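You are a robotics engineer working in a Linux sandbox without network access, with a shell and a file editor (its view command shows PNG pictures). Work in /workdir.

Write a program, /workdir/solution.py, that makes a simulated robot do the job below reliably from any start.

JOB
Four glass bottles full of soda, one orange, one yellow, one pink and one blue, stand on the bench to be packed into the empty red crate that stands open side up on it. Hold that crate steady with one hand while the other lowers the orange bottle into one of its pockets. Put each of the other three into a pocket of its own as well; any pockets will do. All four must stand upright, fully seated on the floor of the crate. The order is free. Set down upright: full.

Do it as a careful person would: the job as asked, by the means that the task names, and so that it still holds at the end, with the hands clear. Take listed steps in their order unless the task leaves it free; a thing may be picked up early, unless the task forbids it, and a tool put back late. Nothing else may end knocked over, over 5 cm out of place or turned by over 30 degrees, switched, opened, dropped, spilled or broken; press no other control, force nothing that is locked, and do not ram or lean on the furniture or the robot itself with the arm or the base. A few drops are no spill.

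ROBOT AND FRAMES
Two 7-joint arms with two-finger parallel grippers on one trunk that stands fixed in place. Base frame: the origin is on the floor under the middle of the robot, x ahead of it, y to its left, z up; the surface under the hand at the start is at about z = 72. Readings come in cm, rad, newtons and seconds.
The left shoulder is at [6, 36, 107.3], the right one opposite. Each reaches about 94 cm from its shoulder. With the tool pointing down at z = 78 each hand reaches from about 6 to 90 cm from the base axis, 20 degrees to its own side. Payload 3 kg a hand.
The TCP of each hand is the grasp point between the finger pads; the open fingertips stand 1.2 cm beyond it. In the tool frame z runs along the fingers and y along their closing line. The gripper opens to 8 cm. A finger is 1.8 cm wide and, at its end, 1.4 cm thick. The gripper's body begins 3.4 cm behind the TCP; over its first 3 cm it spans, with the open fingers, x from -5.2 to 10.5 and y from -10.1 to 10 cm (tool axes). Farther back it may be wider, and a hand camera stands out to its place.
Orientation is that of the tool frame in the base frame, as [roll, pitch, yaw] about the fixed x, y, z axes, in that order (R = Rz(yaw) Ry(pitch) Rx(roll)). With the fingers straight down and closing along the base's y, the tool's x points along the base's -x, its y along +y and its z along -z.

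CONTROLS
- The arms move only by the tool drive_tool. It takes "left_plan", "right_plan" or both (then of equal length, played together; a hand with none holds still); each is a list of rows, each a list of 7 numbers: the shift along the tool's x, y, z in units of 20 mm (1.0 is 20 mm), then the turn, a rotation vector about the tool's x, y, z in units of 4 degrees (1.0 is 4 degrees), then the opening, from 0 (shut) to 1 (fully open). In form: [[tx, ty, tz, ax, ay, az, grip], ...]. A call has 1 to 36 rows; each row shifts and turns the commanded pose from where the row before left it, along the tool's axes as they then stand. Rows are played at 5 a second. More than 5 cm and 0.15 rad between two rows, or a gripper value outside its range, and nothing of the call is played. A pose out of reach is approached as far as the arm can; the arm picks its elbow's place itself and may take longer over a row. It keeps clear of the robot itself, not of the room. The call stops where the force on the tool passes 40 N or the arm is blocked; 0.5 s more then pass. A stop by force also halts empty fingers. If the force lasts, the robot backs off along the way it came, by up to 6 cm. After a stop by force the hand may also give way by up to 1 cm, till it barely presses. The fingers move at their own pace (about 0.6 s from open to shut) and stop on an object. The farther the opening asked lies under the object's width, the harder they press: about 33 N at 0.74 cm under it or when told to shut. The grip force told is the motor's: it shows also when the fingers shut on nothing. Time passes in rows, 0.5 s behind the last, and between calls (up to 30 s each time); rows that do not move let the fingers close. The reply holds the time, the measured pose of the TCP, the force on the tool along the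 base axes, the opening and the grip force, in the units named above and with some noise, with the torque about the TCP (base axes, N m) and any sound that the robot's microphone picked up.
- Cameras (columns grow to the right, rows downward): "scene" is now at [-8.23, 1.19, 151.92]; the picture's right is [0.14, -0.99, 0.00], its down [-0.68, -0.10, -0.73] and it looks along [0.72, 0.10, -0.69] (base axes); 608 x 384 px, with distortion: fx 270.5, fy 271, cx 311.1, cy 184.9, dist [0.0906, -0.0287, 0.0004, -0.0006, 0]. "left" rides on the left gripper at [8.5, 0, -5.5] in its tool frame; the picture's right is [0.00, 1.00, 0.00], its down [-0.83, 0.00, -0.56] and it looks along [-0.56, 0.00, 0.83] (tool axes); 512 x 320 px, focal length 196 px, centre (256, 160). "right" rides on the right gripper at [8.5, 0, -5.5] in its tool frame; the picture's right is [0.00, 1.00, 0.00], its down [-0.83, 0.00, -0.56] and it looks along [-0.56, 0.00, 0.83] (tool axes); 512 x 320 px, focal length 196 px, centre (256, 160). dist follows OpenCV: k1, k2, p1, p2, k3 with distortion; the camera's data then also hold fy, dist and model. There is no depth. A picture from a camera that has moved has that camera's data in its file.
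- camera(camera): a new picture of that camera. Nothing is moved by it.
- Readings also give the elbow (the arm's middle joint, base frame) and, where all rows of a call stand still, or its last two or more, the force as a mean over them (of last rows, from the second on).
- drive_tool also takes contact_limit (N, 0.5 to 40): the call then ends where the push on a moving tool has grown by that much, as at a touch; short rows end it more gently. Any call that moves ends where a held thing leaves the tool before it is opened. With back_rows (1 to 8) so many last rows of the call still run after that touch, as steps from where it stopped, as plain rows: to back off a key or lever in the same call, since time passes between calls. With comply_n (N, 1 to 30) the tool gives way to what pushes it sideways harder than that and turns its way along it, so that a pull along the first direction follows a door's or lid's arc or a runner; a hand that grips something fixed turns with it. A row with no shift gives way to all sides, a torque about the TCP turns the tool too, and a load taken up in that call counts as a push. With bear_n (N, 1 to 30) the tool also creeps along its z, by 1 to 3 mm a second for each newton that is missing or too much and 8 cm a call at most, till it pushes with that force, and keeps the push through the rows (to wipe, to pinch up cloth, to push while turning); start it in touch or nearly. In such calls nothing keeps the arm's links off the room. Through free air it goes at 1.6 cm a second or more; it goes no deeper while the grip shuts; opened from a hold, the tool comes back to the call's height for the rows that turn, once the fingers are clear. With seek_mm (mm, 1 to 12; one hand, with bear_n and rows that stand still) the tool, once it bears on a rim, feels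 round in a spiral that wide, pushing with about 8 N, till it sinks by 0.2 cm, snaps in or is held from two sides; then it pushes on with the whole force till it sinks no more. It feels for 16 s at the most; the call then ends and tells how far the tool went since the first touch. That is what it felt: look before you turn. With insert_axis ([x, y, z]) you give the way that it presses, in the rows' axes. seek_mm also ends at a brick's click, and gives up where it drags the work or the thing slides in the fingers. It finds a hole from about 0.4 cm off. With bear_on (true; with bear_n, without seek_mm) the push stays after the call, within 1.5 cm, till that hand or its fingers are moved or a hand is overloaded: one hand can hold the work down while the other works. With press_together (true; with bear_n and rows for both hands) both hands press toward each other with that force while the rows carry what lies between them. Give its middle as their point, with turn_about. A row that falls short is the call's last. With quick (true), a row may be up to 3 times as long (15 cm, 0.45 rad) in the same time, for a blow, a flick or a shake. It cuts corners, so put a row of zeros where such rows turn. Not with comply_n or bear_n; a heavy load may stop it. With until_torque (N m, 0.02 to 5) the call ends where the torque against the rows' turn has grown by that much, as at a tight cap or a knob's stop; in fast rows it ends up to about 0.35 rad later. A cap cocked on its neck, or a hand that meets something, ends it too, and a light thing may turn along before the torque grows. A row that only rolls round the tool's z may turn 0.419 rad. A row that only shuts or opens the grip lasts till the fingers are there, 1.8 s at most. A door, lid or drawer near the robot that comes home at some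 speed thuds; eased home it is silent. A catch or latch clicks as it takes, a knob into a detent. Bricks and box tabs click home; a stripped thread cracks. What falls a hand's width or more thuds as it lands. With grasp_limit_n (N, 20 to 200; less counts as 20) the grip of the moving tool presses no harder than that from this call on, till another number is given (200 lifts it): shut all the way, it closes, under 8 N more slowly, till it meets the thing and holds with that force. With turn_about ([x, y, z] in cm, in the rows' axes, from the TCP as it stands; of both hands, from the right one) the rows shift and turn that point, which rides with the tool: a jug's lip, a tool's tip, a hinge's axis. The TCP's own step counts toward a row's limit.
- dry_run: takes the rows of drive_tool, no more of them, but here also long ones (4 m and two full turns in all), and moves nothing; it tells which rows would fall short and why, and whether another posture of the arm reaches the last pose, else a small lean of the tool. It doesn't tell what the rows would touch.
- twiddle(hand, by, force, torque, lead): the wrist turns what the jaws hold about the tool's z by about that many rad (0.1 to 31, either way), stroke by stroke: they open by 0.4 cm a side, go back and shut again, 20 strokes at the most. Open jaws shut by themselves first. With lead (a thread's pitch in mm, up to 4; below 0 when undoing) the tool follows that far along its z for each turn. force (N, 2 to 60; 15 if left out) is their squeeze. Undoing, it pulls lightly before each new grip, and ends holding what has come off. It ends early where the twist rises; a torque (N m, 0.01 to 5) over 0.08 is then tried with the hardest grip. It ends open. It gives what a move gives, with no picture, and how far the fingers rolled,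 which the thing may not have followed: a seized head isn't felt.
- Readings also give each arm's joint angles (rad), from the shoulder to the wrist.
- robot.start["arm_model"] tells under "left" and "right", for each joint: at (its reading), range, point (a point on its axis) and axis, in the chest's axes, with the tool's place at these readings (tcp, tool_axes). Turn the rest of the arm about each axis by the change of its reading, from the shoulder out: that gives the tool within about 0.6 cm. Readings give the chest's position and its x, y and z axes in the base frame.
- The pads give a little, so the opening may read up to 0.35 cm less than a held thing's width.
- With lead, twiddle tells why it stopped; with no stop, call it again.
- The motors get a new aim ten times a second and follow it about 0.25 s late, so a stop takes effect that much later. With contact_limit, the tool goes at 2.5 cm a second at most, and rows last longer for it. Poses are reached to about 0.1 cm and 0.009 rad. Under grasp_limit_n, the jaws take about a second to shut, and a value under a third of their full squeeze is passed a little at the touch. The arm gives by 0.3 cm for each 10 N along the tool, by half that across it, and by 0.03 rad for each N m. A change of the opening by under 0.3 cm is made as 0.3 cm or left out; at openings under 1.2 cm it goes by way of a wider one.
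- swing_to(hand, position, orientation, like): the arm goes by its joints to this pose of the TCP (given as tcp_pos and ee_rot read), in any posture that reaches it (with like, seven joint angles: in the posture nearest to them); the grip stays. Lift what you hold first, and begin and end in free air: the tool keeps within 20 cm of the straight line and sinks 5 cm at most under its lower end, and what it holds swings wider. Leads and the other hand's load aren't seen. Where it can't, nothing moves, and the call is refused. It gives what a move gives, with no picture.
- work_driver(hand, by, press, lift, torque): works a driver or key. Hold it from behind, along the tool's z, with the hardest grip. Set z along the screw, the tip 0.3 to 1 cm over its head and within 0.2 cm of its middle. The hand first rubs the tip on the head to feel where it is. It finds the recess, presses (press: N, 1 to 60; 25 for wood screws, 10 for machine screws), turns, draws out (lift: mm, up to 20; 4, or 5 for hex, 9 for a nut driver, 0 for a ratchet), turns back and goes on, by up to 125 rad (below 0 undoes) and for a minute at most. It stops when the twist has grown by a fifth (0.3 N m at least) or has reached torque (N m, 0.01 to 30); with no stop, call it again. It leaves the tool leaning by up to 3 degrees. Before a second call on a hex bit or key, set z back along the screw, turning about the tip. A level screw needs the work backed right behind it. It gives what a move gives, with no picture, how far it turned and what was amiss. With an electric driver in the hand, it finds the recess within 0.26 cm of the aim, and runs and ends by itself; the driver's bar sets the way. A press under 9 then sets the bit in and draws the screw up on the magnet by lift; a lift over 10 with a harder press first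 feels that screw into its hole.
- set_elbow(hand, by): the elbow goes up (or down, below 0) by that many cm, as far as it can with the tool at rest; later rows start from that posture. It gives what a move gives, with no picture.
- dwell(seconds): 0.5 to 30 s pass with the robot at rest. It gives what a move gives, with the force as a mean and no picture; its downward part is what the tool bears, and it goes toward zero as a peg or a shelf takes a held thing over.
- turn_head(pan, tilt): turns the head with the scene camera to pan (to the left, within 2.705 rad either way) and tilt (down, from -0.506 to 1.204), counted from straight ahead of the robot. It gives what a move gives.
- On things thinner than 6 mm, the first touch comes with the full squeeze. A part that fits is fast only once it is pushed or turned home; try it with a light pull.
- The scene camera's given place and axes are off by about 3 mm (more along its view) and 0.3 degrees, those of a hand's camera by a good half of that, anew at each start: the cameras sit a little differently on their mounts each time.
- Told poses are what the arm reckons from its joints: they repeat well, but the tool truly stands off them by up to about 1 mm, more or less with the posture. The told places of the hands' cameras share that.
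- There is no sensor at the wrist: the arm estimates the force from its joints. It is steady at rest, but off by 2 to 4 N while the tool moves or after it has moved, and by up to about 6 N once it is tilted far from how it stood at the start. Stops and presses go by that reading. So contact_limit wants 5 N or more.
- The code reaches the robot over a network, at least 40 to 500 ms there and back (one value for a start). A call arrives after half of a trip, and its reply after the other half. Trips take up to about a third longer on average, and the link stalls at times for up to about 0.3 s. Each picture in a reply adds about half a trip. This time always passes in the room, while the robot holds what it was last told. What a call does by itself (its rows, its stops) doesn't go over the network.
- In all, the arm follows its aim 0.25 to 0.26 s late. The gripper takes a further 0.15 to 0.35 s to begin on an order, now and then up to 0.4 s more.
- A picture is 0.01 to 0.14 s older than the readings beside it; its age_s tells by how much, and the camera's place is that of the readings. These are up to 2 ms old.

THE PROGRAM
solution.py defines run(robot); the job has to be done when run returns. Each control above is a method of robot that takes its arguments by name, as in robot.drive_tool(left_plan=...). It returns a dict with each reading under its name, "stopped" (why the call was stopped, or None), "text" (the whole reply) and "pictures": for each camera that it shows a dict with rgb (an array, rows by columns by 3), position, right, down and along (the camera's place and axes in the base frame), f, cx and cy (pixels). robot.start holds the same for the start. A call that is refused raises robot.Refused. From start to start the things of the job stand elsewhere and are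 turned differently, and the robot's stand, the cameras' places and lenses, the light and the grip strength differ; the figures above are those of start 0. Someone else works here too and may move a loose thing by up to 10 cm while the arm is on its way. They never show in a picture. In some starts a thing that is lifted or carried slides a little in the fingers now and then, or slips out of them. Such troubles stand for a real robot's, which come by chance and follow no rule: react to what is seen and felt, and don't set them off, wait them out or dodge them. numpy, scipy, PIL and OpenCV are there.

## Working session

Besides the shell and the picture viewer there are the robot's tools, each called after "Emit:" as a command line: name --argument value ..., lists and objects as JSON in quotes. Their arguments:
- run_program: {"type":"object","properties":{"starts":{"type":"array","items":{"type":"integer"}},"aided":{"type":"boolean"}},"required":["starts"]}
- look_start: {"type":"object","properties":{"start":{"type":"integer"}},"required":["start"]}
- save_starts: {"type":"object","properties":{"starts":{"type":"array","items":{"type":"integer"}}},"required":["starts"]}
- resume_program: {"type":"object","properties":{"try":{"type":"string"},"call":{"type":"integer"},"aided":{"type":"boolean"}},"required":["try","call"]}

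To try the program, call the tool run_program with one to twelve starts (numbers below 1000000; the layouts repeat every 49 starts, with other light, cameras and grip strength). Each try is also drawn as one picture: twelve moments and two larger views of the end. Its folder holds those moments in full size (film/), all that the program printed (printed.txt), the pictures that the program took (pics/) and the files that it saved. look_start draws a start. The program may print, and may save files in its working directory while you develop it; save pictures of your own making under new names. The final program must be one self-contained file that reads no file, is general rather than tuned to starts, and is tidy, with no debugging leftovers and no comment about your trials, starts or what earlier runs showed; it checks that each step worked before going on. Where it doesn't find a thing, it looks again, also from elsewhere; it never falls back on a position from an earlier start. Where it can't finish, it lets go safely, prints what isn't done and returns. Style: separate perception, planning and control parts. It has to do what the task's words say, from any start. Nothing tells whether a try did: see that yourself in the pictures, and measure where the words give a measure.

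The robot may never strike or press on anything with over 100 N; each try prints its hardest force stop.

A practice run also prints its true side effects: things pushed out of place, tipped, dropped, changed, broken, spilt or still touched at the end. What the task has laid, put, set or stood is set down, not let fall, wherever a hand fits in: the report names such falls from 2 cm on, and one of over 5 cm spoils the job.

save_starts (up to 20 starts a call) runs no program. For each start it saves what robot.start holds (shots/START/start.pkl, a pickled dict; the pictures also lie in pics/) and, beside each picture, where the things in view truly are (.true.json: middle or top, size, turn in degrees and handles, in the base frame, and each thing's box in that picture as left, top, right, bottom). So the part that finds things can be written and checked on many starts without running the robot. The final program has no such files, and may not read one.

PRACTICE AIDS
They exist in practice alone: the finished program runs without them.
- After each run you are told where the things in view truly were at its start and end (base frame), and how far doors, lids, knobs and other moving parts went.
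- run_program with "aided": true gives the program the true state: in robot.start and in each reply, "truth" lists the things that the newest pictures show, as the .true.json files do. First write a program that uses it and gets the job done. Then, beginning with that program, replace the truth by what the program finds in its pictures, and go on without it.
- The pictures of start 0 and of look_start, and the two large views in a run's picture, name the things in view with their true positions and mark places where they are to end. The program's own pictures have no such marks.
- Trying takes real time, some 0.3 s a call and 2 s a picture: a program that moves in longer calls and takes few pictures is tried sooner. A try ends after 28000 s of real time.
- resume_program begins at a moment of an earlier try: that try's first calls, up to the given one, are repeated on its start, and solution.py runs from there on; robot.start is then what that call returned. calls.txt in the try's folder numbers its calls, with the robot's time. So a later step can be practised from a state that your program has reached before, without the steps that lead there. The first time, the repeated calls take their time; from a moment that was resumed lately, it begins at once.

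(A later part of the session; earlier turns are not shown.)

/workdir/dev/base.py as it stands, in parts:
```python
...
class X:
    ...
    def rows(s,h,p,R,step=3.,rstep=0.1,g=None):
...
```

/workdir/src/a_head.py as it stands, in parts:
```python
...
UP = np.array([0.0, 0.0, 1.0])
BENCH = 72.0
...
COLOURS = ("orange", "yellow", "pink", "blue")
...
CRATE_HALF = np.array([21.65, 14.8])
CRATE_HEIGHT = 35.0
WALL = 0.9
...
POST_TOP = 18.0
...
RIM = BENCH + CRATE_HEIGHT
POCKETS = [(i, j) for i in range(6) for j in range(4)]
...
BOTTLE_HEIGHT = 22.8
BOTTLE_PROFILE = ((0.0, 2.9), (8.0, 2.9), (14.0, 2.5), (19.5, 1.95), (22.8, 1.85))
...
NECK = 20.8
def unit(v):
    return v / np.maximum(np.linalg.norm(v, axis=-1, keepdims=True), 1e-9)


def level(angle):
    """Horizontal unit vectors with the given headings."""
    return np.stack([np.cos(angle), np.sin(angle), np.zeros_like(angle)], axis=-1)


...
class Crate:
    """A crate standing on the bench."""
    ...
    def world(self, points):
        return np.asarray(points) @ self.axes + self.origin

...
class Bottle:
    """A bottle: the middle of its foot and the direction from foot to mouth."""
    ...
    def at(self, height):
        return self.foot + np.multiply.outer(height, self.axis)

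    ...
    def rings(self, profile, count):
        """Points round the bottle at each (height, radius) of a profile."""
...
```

View /workdir/v/a.png

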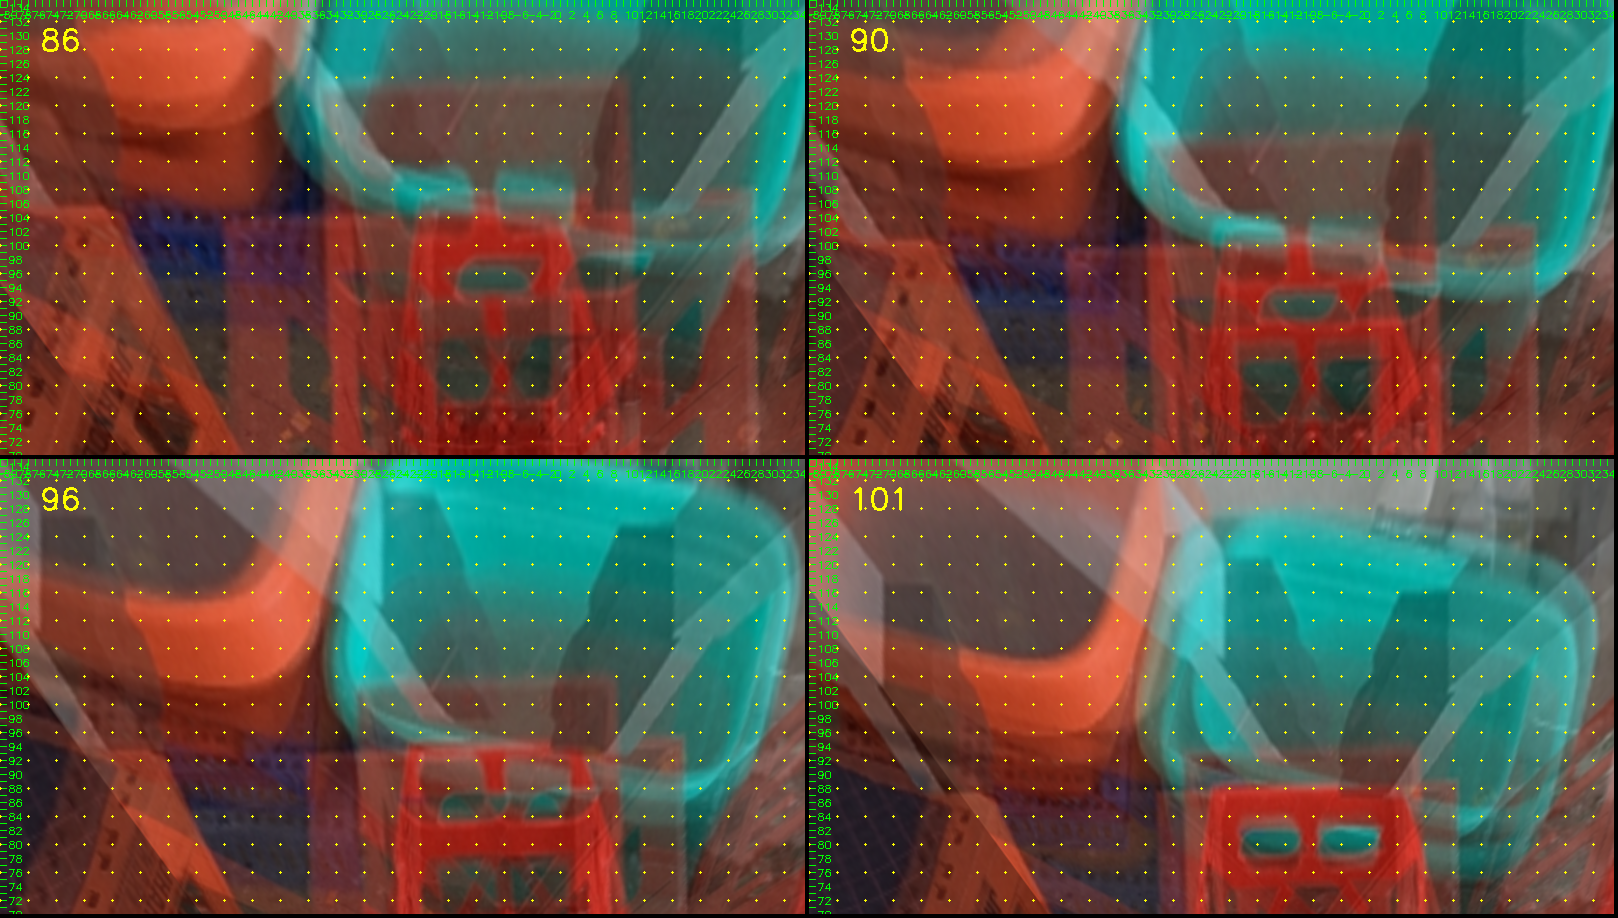

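```bash
cd /workdir; cat > src/c_plan.py <<'E'
# ---------------------------------------------------------------------------
# Planning
#
# A hand's pose is [x, y, z, heading, lean]: heading is where its camera side
# points, and lean tips its wrist toward that side, about the closing line.
# ---------------------------------------------------------------------------

SIDE = {"left": 1.0, "right": -1.0}
OTHER = {"left": "right", "right": "left"}
UPPER_ARM, FOREARM, FOREARM_BEND = 32.66, 39.28, 0.212
WRIST_BACK, WRIST_ASIDE = 20.7, 8.8
ROLL_RANGE = (-3.5, 1.93)
STRETCH_RANGE = (22.5, 70.6)

FREE_HEIGHT = RIM + 9.0
CARRY_HEIGHT = RIM + NECK + 3.0
ENTRY_HEIGHT = BENCH + POST_TOP + NECK + 1.5
HOLD_DEPTH = 1.0
BOTTLE_GAP, RELEASE_GAP, RIM_GAP = 6.4, 5.2, 5.0
LEAST_CLEARANCE, LEAST_ARM_GAP = 0.5, 2.0


@dataclass
class Scene:
    """What is known of the bench."""
    crate: Crate
    neighbours: list
    bottles: dict = field(default_factory=dict)
    packed: dict = field(default_factory=dict)


Transfer = namedtuple("Transfer", "cost colour hand pocket grasp seat hold")


def shoulder(hand):
    return np.array([6.0, 36.0 * SIDE[hand], 107.3])


def make_pose(position, heading, lean):
    position, heading, lean = np.asarray(position, float), np.asarray(heading)[..., None], np.asarray(lean)[..., None]
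    shape = np.broadcast_shapes(position.shape[:-1], heading.shape[:-1], lean.shape[:-1])
    return np.concatenate([np.broadcast_to(p, shape + p.shape[-1:]) for p in (position, heading, lean)], axis=-1)


def at_height(poses, z):
    poses = np.array(poses, float)
    poses[..., 2] = z
    return poses


def tool_axes(poses):
    """The tool's x, y and z axes, as rows."""
    ahead, cos, sin = level(poses[..., 3]), np.cos(poses[..., 4:]), np.sin(poses[..., 4:])
    return np.stack([cos * ahead - sin * UP, np.cross(ahead, UP), -sin * ahead - cos * UP], axis=-2)


def from_tool(poses, points):
    return poses[..., None, :3] + points @ tool_axes(poses)


Posture = namedtuple("Posture", "elbow wrist forearm housing stretch roll")


def posture(hand, poses):
    """How the arm stands at the poses, with its elbow up."""
    axes, base = tool_axes(poses), shoulder(hand)
    x, z = axes[..., 0, :], axes[..., 2, :]
    back = poses[..., :3] - WRIST_BACK * z
    forearm = unit((back - base) * [1, 1, 0])
    for _ in range(5):
        outward = unit(forearm - z * np.sum(forearm * z, axis=-1, keepdims=True))
        wrist = back - WRIST_ASIDE * outward
        stretch = np.linalg.norm(wrist - base, axis=-1, keepdims=True)
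        line = (wrist - base) / stretch
        up = unit(UP - line * line[..., 2:])
        bend = np.arccos(np.clip((stretch ** 2 + FOREARM ** 2 - UPPER_ARM ** 2) / (2 * stretch * FOREARM), -1, 1))
        forearm = np.cos(bend + FOREARM_BEND) * line - np.sin(bend + FOREARM_BEND) * up
    elbow = wrist - FOREARM * (np.cos(bend) * line - np.sin(bend) * up)
    roll = np.arctan2(np.sum(np.cross(outward, x) * z, axis=-1), -np.sum(outward * x, axis=-1))
    rough = poses[..., 3] - np.pi - np.arctan2(line[..., 1], line[..., 0])
    roll += 2 * np.pi * np.round((rough - roll) / (2 * np.pi))
    return Posture(elbow, wrist, forearm, SIDE[hand] * np.cross(z, outward), stretch[..., 0], SIDE[hand] * roll)


def box_points(low, high, step=1.5):
    """Points on the faces of a box."""
    grid = np.stack(np.meshgrid(*[np.linspace(a, b, int(np.ceil((b - a) / step)) + 1) for a, b in zip(low, high)]), -1)
    grid = grid.reshape(-1, 3)
    return grid[np.any(np.isclose(grid, low) | np.isclose(grid, high), axis=1)]


def hand_points():
    """Points on the gripper's body, camera and flange, in the tool frame."""
    body = box_points((-3.15, -10.2, -10.6), (3.15, 10.1, -3.4), 1.7)
    body[:, 0] *= np.interp(body[:, 2], [-8.0, -3.4], [1.0, 0.75]) * np.interp(np.abs(body[:, 1]), [4, 10], [1.0, 0.7])
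    tip = Rotation.from_rotvec([0, -0.6, 0]).as_matrix()
    camera = box_points((-1.3, -1.3, -1.3), (1.3, 1.3, 1.3)) @ tip.T + [9.1, 0.0, -6.5]
    stalk = np.linspace([3.5, 0.0, -8.3], [7.5, 0.0, -6.6], 4)
    flange = np.array([[4.5 * np.cos(a), 4.5 * np.sin(a), z]
                       for a in np.arange(0, 2 * np.pi, np.pi / 10) for z in (-11.0, -13.0, -15.0, -17.0)])
    return np.vstack([body, camera, stalk, flange, box_points((-5.2, -2.0, -8.0), (-3.2, 2.0, -4.2), 2.0),
                      box_points((-2.0, 4.5, -15.0), (2.0, 10.0, -11.3), 2.0),
                      box_points((-1.0, -10.5, -12.5), (1.0, -4.5, -10.6), 2.0)])


HAND_POINTS = hand_points()
HAND_BALLS = np.array([[0, y, -7.0, 4.6] for y in (-7, -3.5, 0, 3.5, 7)]
                      + [[0, 0, -0.5, 3.0], [-3.5, 0, -6.2, 3.0], [9.1, 0, -6.5, 2.4], [5.5, 0, -8.0, 1.8],
                         [0, 0, -13.5, 5.2], [0, 7.3, -13.0, 3.0], [0, -7.5, -11.0, 3.0]])
COLUMN_BALLS = np.array([[0, 0, z, 4.7] for z in (-17.5, -21.5, -25.5)])
# Balls round the wrist and forearm: back along the forearm, toward the wrist's housing, radius.
FOREARM_BALLS = np.array([[0, 0, 5.7], [0, 4.5, 5.7], [0, 8.5, 4.5], [6, 8.5, 4.0], [11, 8.0, 4.0], [16, 6.5, 4.5],
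                          [21, 2.5, 6.0], [27, 0, 6.0], [33, 0, 6.0], [38, 0, 6.5]])


def finger_points(gap):
    tip = box_points((-0.9, gap / 2, -1.0), (0.9, gap / 2 + 1.4, 1.2), 2.2)
    root = box_points((-1.05, gap / 2 + 1.0, -3.4), (1.05, gap / 2 + 2.6, -2.0), 2.2)
    return np.vstack([tip, root, tip * [1, -1, 1], root * [1, -1, 1]])


def arm_balls(hand, poses, with_hand=False):
    """Centres and radii of balls that cover the arm from the elbow on."""
    arm = posture(hand, poses)
    on_tool = np.vstack([COLUMN_BALLS, HAND_BALLS]) if with_hand else COLUMN_BALLS
    forearm = (arm.wrist[..., None, :] - FOREARM_BALLS[:, :1] * arm.forearm[..., None, :]
               + FOREARM_BALLS[:, 1:2] * arm.housing[..., None, :])
    link = (arm.wrist + poses[..., :3] - WRIST_BACK * tool_axes(poses)[..., 2, :]) / 2
    centres = np.concatenate([from_tool(poses, on_tool[:, :3]), forearm, link[..., None, :], arm.elbow[..., None, :]], -2)
    return centres, np.r_[on_tool[:, 3], FOREARM_BALLS[:, 2], 5.2, 7.0]


def prism_distance(beside, above):
    return np.hypot(np.maximum(beside, 0), np.maximum(above, 0)) + np.minimum(np.maximum(beside, above), 0)


def crate_distance(crate, points, hollow):
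    local = crate.local(points)
    beside = prism_distance(np.abs(local[..., 0]) - CRATE_HALF[0], np.abs(local[..., 1]) - CRATE_HALF[1])
    if not hollow:
        return prism_distance(beside, local[..., 2] - CRATE_HEIGHT - 0.5) - 0.4
    return np.minimum(prism_distance(np.maximum(beside, -beside - WALL), local[..., 2] - CRATE_HEIGHT),
                      prism_distance(beside, local[..., 2] - POST_TOP))


def bottle_distance(bottle, points):
    height = (points - bottle.foot) @ bottle.axis
    beside = np.linalg.norm(points - bottle.at(height), axis=-1) - np.interp(height, *zip(*BOTTLE_PROFILE))
    return prism_distance(beside, np.abs(height - BOTTLE_HEIGHT / 2) - BOTTLE_HEIGHT / 2)


def scene_distance(scene, points, skip=None):
    """How far points are from the crates and from the bottles but the one to skip."""
    distances = [crate_distance(scene.crate, points, hollow=True)]
    distances += [crate_distance(crate, points, hollow=False) for crate in scene.neighbours]
    distances += [bottle_distance(bottle, points) for colour, bottle in scene.bottles.items() if colour != skip]
    return np.min(distances, axis=0)


def clearance(scene, hand, poses, gap=None, skip=None):
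    """The least distance of hand and arm from the scene at each pose; without a gap, fingers don't count."""
    points = HAND_POINTS if gap is None else np.vstack([HAND_POINTS, finger_points(gap)])
    centres, radii = arm_balls(hand, poses)
    return np.minimum(scene_distance(scene, from_tool(poses, points), skip).min(axis=-1),
                      (scene_distance(scene, centres, skip) - radii).min(axis=-1))


def load_points(poses):
    """Points on a bottle that hangs upright from the poses."""
    shape = Bottle(-NECK * UP).rings(((0.0, 1.4), *BOTTLE_PROFILE[:-1]), 12).reshape(-1, 3)
    return poses[..., None, :3] + shape


def reachable(hand, poses):
    arm = posture(hand, poses)
    return ((arm.stretch > STRETCH_RANGE[0]) & (arm.stretch < STRETCH_RANGE[1] + 0.1)
            & (arm.roll > ROLL_RANGE[0]) & (arm.roll < ROLL_RANGE[1]))


def crowding(distance, least=LEAST_CLEARANCE, ample=3.0):
    return np.where(distance < least, np.inf, np.maximum(ample - distance, 0) ** 2)


def pose_cost(scene, hand, poses, gap=None, skip=None):
    """How awkward each of a list of poses is; infinite where it can't be taken."""
    cost = np.full(len(poses), np.inf)
    good = reachable(hand, poses)
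    poses, arm = poses[good], posture(hand, poses[good])
    cost[good] = (crowding(clearance(scene, hand, poses, gap, skip)) + (poses[:, 4] / 0.25) ** 2
                  + (np.maximum(arm.stretch - 67, 0) / 3) ** 2 + (np.maximum(27 - arm.stretch, 0) / 3) ** 2
                  + 0.1 * np.abs(arm.roll) + 4 * np.maximum(np.abs(arm.roll - np.mean(ROLL_RANGE)) - 2.4, 0))
    return cost


def within_reach(hand, poses):
    """The poses, drawn toward the shoulder as far as the arm's length requires."""
    poses = np.array(poses, float)
    for _ in range(5):
        excess = np.maximum(posture(hand, poses).stretch - STRETCH_RANGE[1], 0)
        poses[..., :3] += 1.15 * excess[..., None] * unit((shoulder(hand) - poses[..., :3]) * [1, 1, 0])
    return poses


def leg(hand, start, end):
    """Poses along a straight move, bent inward where it would be out of reach."""
    length = max(np.linalg.norm(end[:3] - start[:3]), 16 * np.abs(end[3:] - start[3:]).max())
    return within_reach(hand, np.linspace(start, end, int(length / 2) + 2))


def route(hand, start, end, height):
    """Poses from start up to a height, across, and down to end."""
    first, second = at_height(start, max(height, start[2])), at_height(end, max(height, end[2]))
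    across = leg(hand, within_reach(hand, first), within_reach(hand, second))
    return np.vstack([leg(hand, start, first), across, leg(hand, second, end)])


def carry_route(hand, grasp, seat):
    return route(hand, grasp, at_height(seat, ENTRY_HEIGHT), CARRY_HEIGHT)


def carry_cost(scene, colour, hand, grasp, seat):
    """How awkward the way of a bottle from its grasp into its seat is."""
    path = carry_route(hand, grasp, seat)
    whole = np.vstack([path, leg(hand, path[-1], seat)])
    if np.linalg.norm(path[-1, :2] - seat[:2]) > 0.05 or not reachable(hand, whole).all():
        return np.inf
    aside = np.linalg.norm(path[:, :2] - grasp[:2], axis=1) > 0.5
    aside &= np.linalg.norm(path[:, :2] - seat[:2], axis=1) > 0.5
    load = scene_distance(scene, load_points(path), colour).min(axis=1)
    return float(crowding(clearance(scene, hand, whole, RELEASE_GAP, colour).min())
                 + crowding(np.where(aside, load, load + 1.0).min(), least=1.2, ample=2.5))


def headings(hand, step):
    return np.pi + SIDE[hand] * np.arange(-4.6, 2.6, step)


def hold_options(scene, hand):
    """Ways to pinch the crate's rim from above, with their costs."""
    poses = []
    for normal, along in ((0, 1), (1, 0)):
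        limit = CRATE_HALF[along] - 3.8
        for sign in (-1, 1):
            for s in np.linspace(-limit, limit, 9):
                spot = np.array([0.0, 0.0, CRATE_HEIGHT - HOLD_DEPTH])
                spot[[normal, along]] = sign * (CRATE_HALF[normal] - WALL / 2), s
                turns = scene.crate.yaw + np.pi * (along / 2 + np.arange(-2, 4))
                poses.append(make_pose(scene.crate.world(spot), turns[:, None], np.radians(np.arange(-20, 21, 10))))
    poses = np.reshape(poses, (-1, 5))
    cost = 0.3 * pose_cost(scene, hand, poses)
    good = np.isfinite(cost) & reachable(hand, at_height(poses, RIM + 4))
    return poses[good], cost[good]


def arm_gap(hand, path, other_poses):
    """For each pose of the other arm, its least distance from this arm and its bottle along a path."""
    centres, radii = arm_balls(hand, path, with_hand=True)
    centres = np.concatenate([centres, path[:, None, :3] - np.outer([6, 12, 18], UP)], axis=1)
    radii = np.tile(np.r_[radii, 3.2, 3.6, 4.0], len(path))
    others, other_radii = arm_balls(OTHER[hand], other_poses, with_hand=True)
    return np.array([(np.linalg.norm(balls[:, None] - centres.reshape(-1, 3), axis=2)
                      - other_radii[:, None] - radii).min() for balls in others])


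def with_hold(transfer, holds):
    """The transfer with the best of the holds for the other hand."""
    poses, costs = holds
    if not len(poses):
        return transfer._replace(cost=np.inf)
    path = route(transfer.hand, transfer.grasp, transfer.seat, CARRY_HEIGHT)[::2]
    gap = arm_gap(transfer.hand, np.vstack([path, transfer.seat]), poses)
    costs = costs + 0.15 * crowding(gap, LEAST_ARM_GAP, 8.0)
    return transfer._replace(cost=transfer.cost + costs.min(), hold=poses[np.argmin(costs)])


def seat_options(scene, hand, lean, colour):
    """Poses that seat a bottle held with this lean in a free pocket: pockets, poses, costs."""
    pockets = [p for p in POCKETS if p not in scene.packed.values() and 0 < p[0] < 5 and 0 < p[1] < 3]
    places = np.array([scene.crate.seat(p) for p in pockets]) + NECK * UP
    turns = scene.crate.yaw + np.radians(np.arange(-180, 540, 7.5))
    turns = turns[(turns > headings(hand, 0.1).min()) & (turns < headings(hand, 0.1).max())]
    poses = make_pose(places[:, None], turns, lean).reshape(-1, 5)
    costs = pose_cost(scene, hand, poses, RELEASE_GAP, colour)
    good = np.flatnonzero(np.isfinite(costs) & reachable(hand, at_height(poses, ENTRY_HEIGHT)))
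    return [pockets[k // len(turns)] for k in good], poses[good], costs[good]


def transfer_options(scene, colour, hand, leans):
    """For each pocket that it can go to, the best ways to put a standing bottle there, cheapest first."""
    pairs = {}
    for lean in leans:
        grasps = make_pose(scene.bottles[colour].at(NECK), headings(hand, 0.1), lean)
        grasp_costs = pose_cost(scene, hand, grasps, BOTTLE_GAP, colour)
        if np.isfinite(grasp_costs).any():
            for pocket, seat, cost in zip(*seat_options(scene, hand, lean, colour)):
                total = cost + grasp_costs + 0.15 * np.abs(grasps[:, 3] - seat[3])
                best = np.argmin(total)
                pairs.setdefault(pocket, []).append(Transfer(total[best], colour, hand, pocket, grasps[best], seat, None))
    options = {}
    for pocket, transfers in pairs.items():
        transfers = [t._replace(cost=t.cost + carry_cost(scene, colour, hand, t.grasp, t.seat))
                     for t in sorted(transfers, key=lambda t: t.cost)[:12]]
        options[pocket] = sorted([t for t in transfers if np.isfinite(t.cost)], key=lambda t: t.cost)
    return {pocket: transfers for pocket, transfers in options.items() if transfers}


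def best_transfers(scene, colour):
    """The best way of one bottle into each pocket that it can go to."""
    nearer = "left" if scene.bottles[colour].foot[1] > scene.crate.y else "right"
    for hand in (nearer, OTHER[nearer]):
        options = transfer_options(scene, colour, hand, np.radians([0, -6, 6, -12, 12, -18, 18]))
        if colour == "orange" and options:
            holds = hold_options(scene, OTHER[hand])
            options = {pocket: [with_hold(t, holds) for t in transfers[:3]] for pocket, transfers in options.items()}
        best = {pocket: min(transfers, key=lambda t: t.cost) for pocket, transfers in options.items()}
        best = {pocket: transfer for pocket, transfer in best.items() if np.isfinite(transfer.cost)}
        if best:
            return best
    return {}


def plan_packing(scene, colours):
    """Transfers that give as many of the bottles as possible a pocket each, at the least cost."""
    options = [best_transfers(scene, colour) for colour in colours]
    costs = np.array([[found[p].cost if p in found else 1e4 for p in POCKETS] for found in options])
    return [options[row][POCKETS[column]] for row, column in zip(*linear_sum_assignment(costs))
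            if POCKETS[column] in options[row]]


E
cat > dev/t5.py <<'E'
import sys,time; from u import *
exec(open('src/a_head.py').read()+open('src/b_percept.py').read()+open('src/c_plan.py').read())
W=pickle.load(open('dev/crates.pkl','rb'))
D=np.degrees
for i in map(int,sys.argv[1:]):
    s,th=load(i); t0=time.time()
    sc=Scene(Crate(*W[i][0]),[Crate(*w) for w in W[i][1:]],{n:Bottle(np.array([*th[n]['centre'][:2],72.])) for n in COLOURS})
    o=f'{i} '
    pl=plan_packing(sc,COLOURS)
    for t in pl:
        o+=f"|{t.colour[0]}{t.hand[0]} c{t.cost:.1f} {t.pocket[0]}{t.pocket[1]} h{D(t.grasp[3]):.0f}>{D(t.seat[3]):.0f} l{D(t.grasp[4]):.0f} {clearance(sc,t.hand,t.grasp,BOTTLE_GAP,t.colour):.1f} {clearance(sc,t.hand,t.seat,RELEASE_GAP,t.colour):.1f} "
        if t.hold is not None: o+=f"H{np.round(sc.crate.local(t.hold[:3])[:2]).astype(int).tolist()} h{D(t.hold[3]):.0f} l{D(t.hold[4]):.0f} g{arm_gap(t.hand,route(t.hand,t.grasp,t.seat,CARRY_HEIGHT),t.hold[None])[0]:.1f}"
    print(o,'' if len(pl)==4 else 'MISSING',f'{time.time()-t0:.0f}s',flush=True)
E
export OMP_NUM_THREADS=1 OPENBLAS_NUM_THREADS=1; (python3 dev/t5.py $(seq 0 24) > v/p1.txt &  python3 dev/t5.py $(seq 25 48) > v/p2.txt; wait); cat v/p1.txt v/p2.txt
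```

```text
0 |ol c2.9 42 h106>226 l6 3.3 2.3 H[-21, -11] h271 l10 g6.2|yl c0.9 21 h163>129 l0 3.2 2.4 |pr c0.8 22 h232>234 l0 9.5 2.4 |br c0.8 32 h232>234 l0 7.7 2.4   24s
1 |ol c11.7 21 h88>45 l18 1.1 2.2 H[21, -8] h180 l0 g8.3|yl c1.5 12 h220>225 l6 3.1 2.3 |pr c2.1 32 h220>217 l6 2.2 2.3 |br c5.6 22 h237>225 l6 1.7 2.3   18s
2 |ol c2.0 12 h226>132 l-6 3.0 2.3 H[13, -14] h177 l0 g6.8|yl c1.8 21 h60>65 l6 2.7 2.3 |pr c0.8 22 h226>230 l0 9.6 2.4 |br c0.8 32 h226>230 l0 5.7 2.4   23s
3 |ol c2.2 42 h226>227 l6 5.6 2.3 H[-21, -11] h272 l10 g6.9|yl c0.8 21 h134>130 l0 5.4 2.4 |pr c4.9 32 h272>272 l12 1.9 2.2 |br c1.5 22 h237>235 l6 2.8 2.3   21s
4 |ol c0.9 22 h146>142 l0 2.9 2.4 H[18, -14] h270 l0 g7.8|yl c0.8 32 h134>142 l0 3.1 2.4 |pr c1.4 21 h226>225 l-6 3.6 2.3 |br c1.4 31 h226>225 l-6 3.3 2.3   23s
5 |ol c1.7 42 h249>237 l6 3.3 2.3 H[-18, -14] h192 l0 g7.9|yl c0.8 21 h146>139 l0 3.2 2.4 |pr c0.9 22 h243>244 l0 4.8 2.4 |br c1.2 32 h249>244 l0 2.4 2.4   20s
6 |ol c1.5 12 h128>125 l-6 5.9 2.3 H[18, -14] h170 l0 g7.6|yl c3.0 42 h266>215 l6 2.3 2.3 |pr c0.8 22 h220>222 l0 5.9 2.4 |br c0.8 32 h220>222 l0 6.1 2.4   21s
7 |ol c10.3 21 h180>45 l18 1.3 2.2 H[21, -11] h180 l0 g7.8|yl c1.6 42 h94>135 l6 2.9 2.3 |pr c0.8 32 h191>195 l0 3.5 2.4 |br c0.8 22 h180>180 l0 4.7 2.4   20s
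8 |ol c1.5 11 h134>134 l-6 4.7 2.3 H[21, 8] h179 l0 g10.8|yl c1.5 21 h220>224 l-6 5.9 2.3 |pr c0.8 32 h186>187 l0 9.5 2.4 |br c0.8 22 h186>187 l0 5.6 2.4   19s
9 |ol c2.2 42 h94>226 l6 2.7 2.3 H[-18, -14] h181 l0 g7.4|yl c0.8 21 h128>128 l0 7.6 2.4 |pr c1.8 32 h277>278 l6 2.6 2.3 |br c0.9 22 h232>233 l0 3.6 2.4   22s
10 |ol c1.1 22 h128>160 l0 3.0 2.4 H[18, -14] h288 l0 g7.8|yl c1.4 11 h146>153 l-6 3.1 2.3 |pr c0.8 32 h197>198 l0 3.4 2.4 |br c1.4 31 h157>153 l-6 3.7 2.3   22s
11 |ol c1.0 22 h157>158 l0 3.1 2.4 H[18, -14] h270 l0 g7.3|yl c10.8 21 h283>225 l-6 1.0 2.3 |pr c0.8 32 h186>188 l0 3.1 2.4 |br c1.4 31 h186>225 l-6 3.5 2.3   17s
12 |ol c2.0 22 h186>172 l6 2.3 2.3 H[18, -14] h270 l0 g7.9|yl c1.7 31 h71>45 l6 3.1 2.3 |pr c0.8 32 h180>180 l0 10.0 2.4 |br c1.5 12 h249>225 l6 2.9 2.3   25s
13 |ol c1.0 22 h203>198 l0 3.0 2.4 H[18, -14] h281 l0 g8.6|yl c5.4 31 h100>56 l12 1.8 2.2 |pr c1.6 41 h232>236 l-6 10.2 2.3 |br c1.8 42 h254>146 l6 2.9 2.3   24s
14 |ol c1.9 21 h88>48 l6 3.0 2.3 H[21, -8] h183 l0 g7.5|yl c0.8 22 h157>153 l0 3.0 2.4 |pr c1.5 31 h243>228 l-6 3.1 2.3 |br c0.8 32 h157>161 l0 2.9 2.4   23s
15 |ol c2.3 12 h254>132 l-6 2.3 2.3 H[18, -14] h177 l0 g9.2|yl c1.6 21 h94>94 l6 2.9 2.3 |pr c0.8 22 h226>229 l0 4.4 2.4 |br c0.8 32 h226>229 l0 3.4 2.4   25s
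16 |ol c1.8 42 h232>231 l6 6.6 2.3 H[-18, -14] h186 l0 g7.2|yl c0.8 21 h134>133 l0 7.1 2.4 |pr c2.0 22 h312>306 l6 2.5 2.3 |br c1.1 31 h140>133 l0 2.6 2.4   22s
17 |ol c0.9 22 h180>180 l0 7.0 2.4 H[18, -14] h270 l0 g7.6|yl c1.4 21 h134>135 l-6 2.9 2.3 |pr c9.4 31 h180>308 l18 1.4 2.2 |br c1.6 41 h249>225 l-6 2.6 2.3   16s
18 |ol c1.7 32 h151>151 l-6 11.1 2.3 H[-21, -11] h286 l0 g6.7|yl c0.8 21 h140>136 l0 3.5 2.4 |pr c0.9 31 h146>143 l0 6.3 2.4 |br c1.0 22 h249>248 l0 2.6 2.4   23s
19 |ol c1.9 21 h54>47 l6 3.0 2.3 H[18, -14] h272 l0 g7.4|yl c0.9 22 h232>220 l0 3.5 2.4 |pr c0.8 32 h197>197 l0 4.4 2.4 |br c1.4 31 h232>227 l-6 3.1 2.3   19s
20 |ol c1.5 11 h140>136 l-6 3.9 2.3 H[21, 11] h181 l0 g11.0|yl c0.8 22 h146>143 l0 3.1 2.4 |pr c1.4 12 h203>226 l6 3.0 2.3 |br c0.8 32 h203>203 l0 7.1 2.4   22s
21 |ol c9.2 21 h128>45 l12 1.4 2.2 H[18, -14] h270 l0 g9.0|yl c1.6 42 h100>135 l6 2.8 2.3 |pr c1.4 22 h191>195 l-6 5.2 2.3 |br c0.8 32 h209>210 l0 4.2 2.4   24s
22 |ol c1.5 42 h134>132 l-6 4.6 2.3 H[-21, -11] h177 l0 g11.9|yl c0.8 31 h163>162 l0 5.2 2.4 |pr c13.3 41 h174>222 l6 0.7 2.3 |br c0.8 21 h191>192 l0 6.5 2.4   29s
23 |ol c2.8 42 h94>225 l6 2.9 2.3 H[-21, -11] h270 l10 g6.4|yl c0.9 21 h169>127 l0 3.1 2.4 |pr c0.9 22 h232>232 l0 6.3 2.4 |br c0.8 32 h232>232 l0 8.5 2.4   24s
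24 |ol c1.6 12 h128>132 l-6 2.9 2.3 H[18, -14] h177 l0 g8.3|yl c1.5 21 h106>109 l6 2.9 2.3 |pr c0.8 22 h226>229 l0 6.0 2.4 |br c0.8 32 h226>229 l0 7.8 2.4   20s
25 |ol c1.7 11 h94>135 l-6 2.8 2.3 H[21, 11] h180 l0 g12.0|yl c0.8 22 h174>173 l0 3.8 2.4 |pr c0.8 32 h214>210 l0 3.3 2.4 |br c2.0 12 h300>225 l6 2.5 2.3   21s
26 |ol c11.5 21 h180>45 l12 1.1 2.2 H[18, -14] h270 l0 g9.0|yl c7.1 41 h88>45 l18 1.8 2.2 |pr c1.6 12 h266>225 l6 2.9 2.3 |br c0.8 32 h180>180 l0 5.8 2.4   22s
27 |ol c2.0 12 h180>225 l6 2.4 2.3 H[21, 6] h180 l0 g9.9|yl c1.7 32 h83>135 l6 2.9 2.3 |pr c1.4 41 h226>225 l-6 13.0 2.3 |br c1.8 42 h243>135 l6 3.1 2.3   17s
28 |ol c3.5 32 h254>240 l0 3.0 2.4 H[-21, -11] h270 l20 g5.3|yl c0.9 21 h180>127 l0 3.4 2.4 |pr c3.4 12 h272>315 l12 2.4 2.2 |br c0.8 22 h232>232 l0 5.4 2.4   21s
29 |ol c1.8 12 h226>121 l-6 2.9 2.3 H[18, -14] h166 l0 g8.9|yl c1.1 21 h117>114 l0 2.6 2.4 |pr c0.8 22 h214>219 l0 4.8 2.4 |br c0.8 32 h214>219 l0 4.8 2.4   25s
30 |ol c2.6 42 h220>221 l6 3.5 2.3 H[-21, -11] h266 l10 g6.0|yl c0.9 21 h128>124 l0 4.8 2.4 |pr c0.8 22 h226>229 l0 3.6 2.4 |br c1.9 32 h266>266 l6 2.4 2.3   23s
31 |ol c1.0 22 h203>203 l0 2.9 2.4 H[18, -14] h270 l0 g8.0|yl c1.8 42 h88>135 l6 2.6 2.3 |pr c0.8 32 h180>180 l0 6.0 2.4 |br c1.5 12 h260>225 l6 2.9 2.3   20s
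32 |ol c3.1 12 h2>44 l-6 2.1 2.3 H[21, 11] h179 l0 g10.0|yl c1.5 21 h226>224 l-6 2.9 2.3 |pr c0.8 32 h186>187 l0 3.5 2.4 |br c0.8 22 h209>209 l0 3.0 2.4   22s
33 |ol c0.9 31 h169>168 l0 3.5 2.4 H[-18, 14] h265 l0 g7.8|yl c1.9 22 h77>130 l-6 2.5 2.3 |pr c0.8 21 h197>198 l0 5.8 2.4 |br c1.4 32 h220>220 l-6 5.7 2.3   20s
34 |ol c0.9 22 h197>196 l0 3.7 2.4 H[18, -14] h271 l0 g8.1|yl c2.0 42 h88>136 l6 2.4 2.3 |pr c2.0 12 h243>226 l6 2.3 2.3 |br c5.4 32 h295>226 l6 1.6 2.3   22s
35 |ol c2.2 42 h60>52 l-6 3.0 2.3 H[-21, -11] h277 l0 g6.4|yl c0.8 21 h134>135 l0 4.5 2.4 |pr c0.8 22 h237>240 l0 4.6 2.4 |br c0.9 32 h243>240 l0 3.5 2.4   19s
36 |ol c3.4 22 h180>165 l6 1.9 2.3 H[18, -14] h270 l0 g7.5|yl c1.6 32 h100>135 l6 2.9 2.3 |pr c1.4 41 h226>225 l-6 6.3 2.3 |br c4.5 31 h226>315 l12 2.1 2.2   15s
37 |ol c0.9 22 h186>185 l0 7.0 2.4 H[18, -14] h110 l0 g7.8|yl c0.9 32 h226>223 l0 3.0 2.4 |pr c1.8 12 h289>245 l6 2.6 2.3 |br c10.1 42 h123>155 l6 1.1 2.3   23s
38 |ol c1.7 42 h83>54 l-6 3.6 2.3 H[-18, -14] h189 l0 g8.3|yl c0.8 21 h140>137 l0 7.2 2.4 |pr c0.9 32 h237>242 l0 3.4 2.4 |br c1.2 22 h237>242 l0 2.4 2.4   29s
39 |ol c3.0 42 h111>224 l6 2.9 2.3 H[-21, -11] h269 l10 g5.9|yl c0.9 21 h128>126 l0 4.6 2.4 |pr c0.9 32 h232>231 l0 10.3 2.4 |br c0.8 22 h232>231 l0 3.7 2.4   26s
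40 |ol c1.6 12 h134>134 l-6 6.3 2.3 H[18, -14] h179 l0 g7.3|yl c0.8 21 h128>126 l0 3.4 2.4 |pr c0.8 22 h232>231 l0 3.1 2.4 |br c0.8 32 h220>231 l0 3.0 2.4   24s
41 |ol c1.1 22 h123>142 l0 2.8 2.4 H[18, -14] h270 l0 g7.8|yl c7.3 41 h111>45 l18 1.8 2.2 |pr c0.8 32 h186>187 l0 3.3 2.4 |br c1.4 21 h209>225 l-6 3.0 2.3   21s
42 |ol c1.8 22 h88>137 l6 3.2 2.3 H[18, -14] h272 l0 g8.2|yl c0.8 32 h169>167 l0 3.6 2.4 |pr c1.4 41 h226>227 l-6 4.0 2.3 |br c1.4 31 h226>227 l-6 4.7 2.3   22s
43 |ol c1.5 42 h128>129 l-6 5.0 2.3 H[-21, -11] h174 l0 g13.1|yl c0.8 31 h174>174 l0 3.7 2.4 |pr c0.8 21 h203>204 l0 7.4 2.4 |br c1.5 41 h243>219 l6 2.9 2.3   25s
44 |ol c8.1 12 h180>225 l6 1.3 2.3 H[21, 11] h180 l0 g10.0|yl c0.8 22 h197>195 l0 3.2 2.4 |pr c0.9 32 h232>218 l0 3.2 2.4 |br c1.4 21 h226>225 l-6 3.0 2.3   21s
45 |ol c1.6 41 h220>223 l6 8.5 2.3 H[-21, -11] h178 l0 g10.0|yl c1.4 42 h134>133 l-6 4.6 2.3 |pr c1.0 21 h146>148 l0 2.6 2.4 |br c0.8 31 h157>163 l0 3.1 2.4   20s
46 |ol c1.6 12 h128>132 l-6 3.2 2.3 H[18, -14] h177 l0 g7.2|yl c0.8 21 h128>124 l0 5.9 2.4 |pr c0.8 22 h226>229 l0 6.6 2.4 |br c0.8 32 h226>229 l0 3.4 2.4   26s
47 |ol c4.6 21 h180>45 l12 2.1 2.2 H[18, -14] h270 l0 g7.7|yl c1.6 22 h100>135 l6 2.9 2.3 |pr c0.9 32 h226>217 l0 3.2 2.4 |br c1.4 31 h220>225 l-6 3.2 2.3   20s
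48 |ol c1.1 22 h169>168 l0 4.2 2.4 H[18, -14] h273 l0 g7.0|yl c5.4 41 h94>48 l12 1.8 2.2 |pr c0.8 32 h220>221 l0 6.5 2.4 |br c1.4 31 h243>228 l-6 3.0 2.3   22s
```

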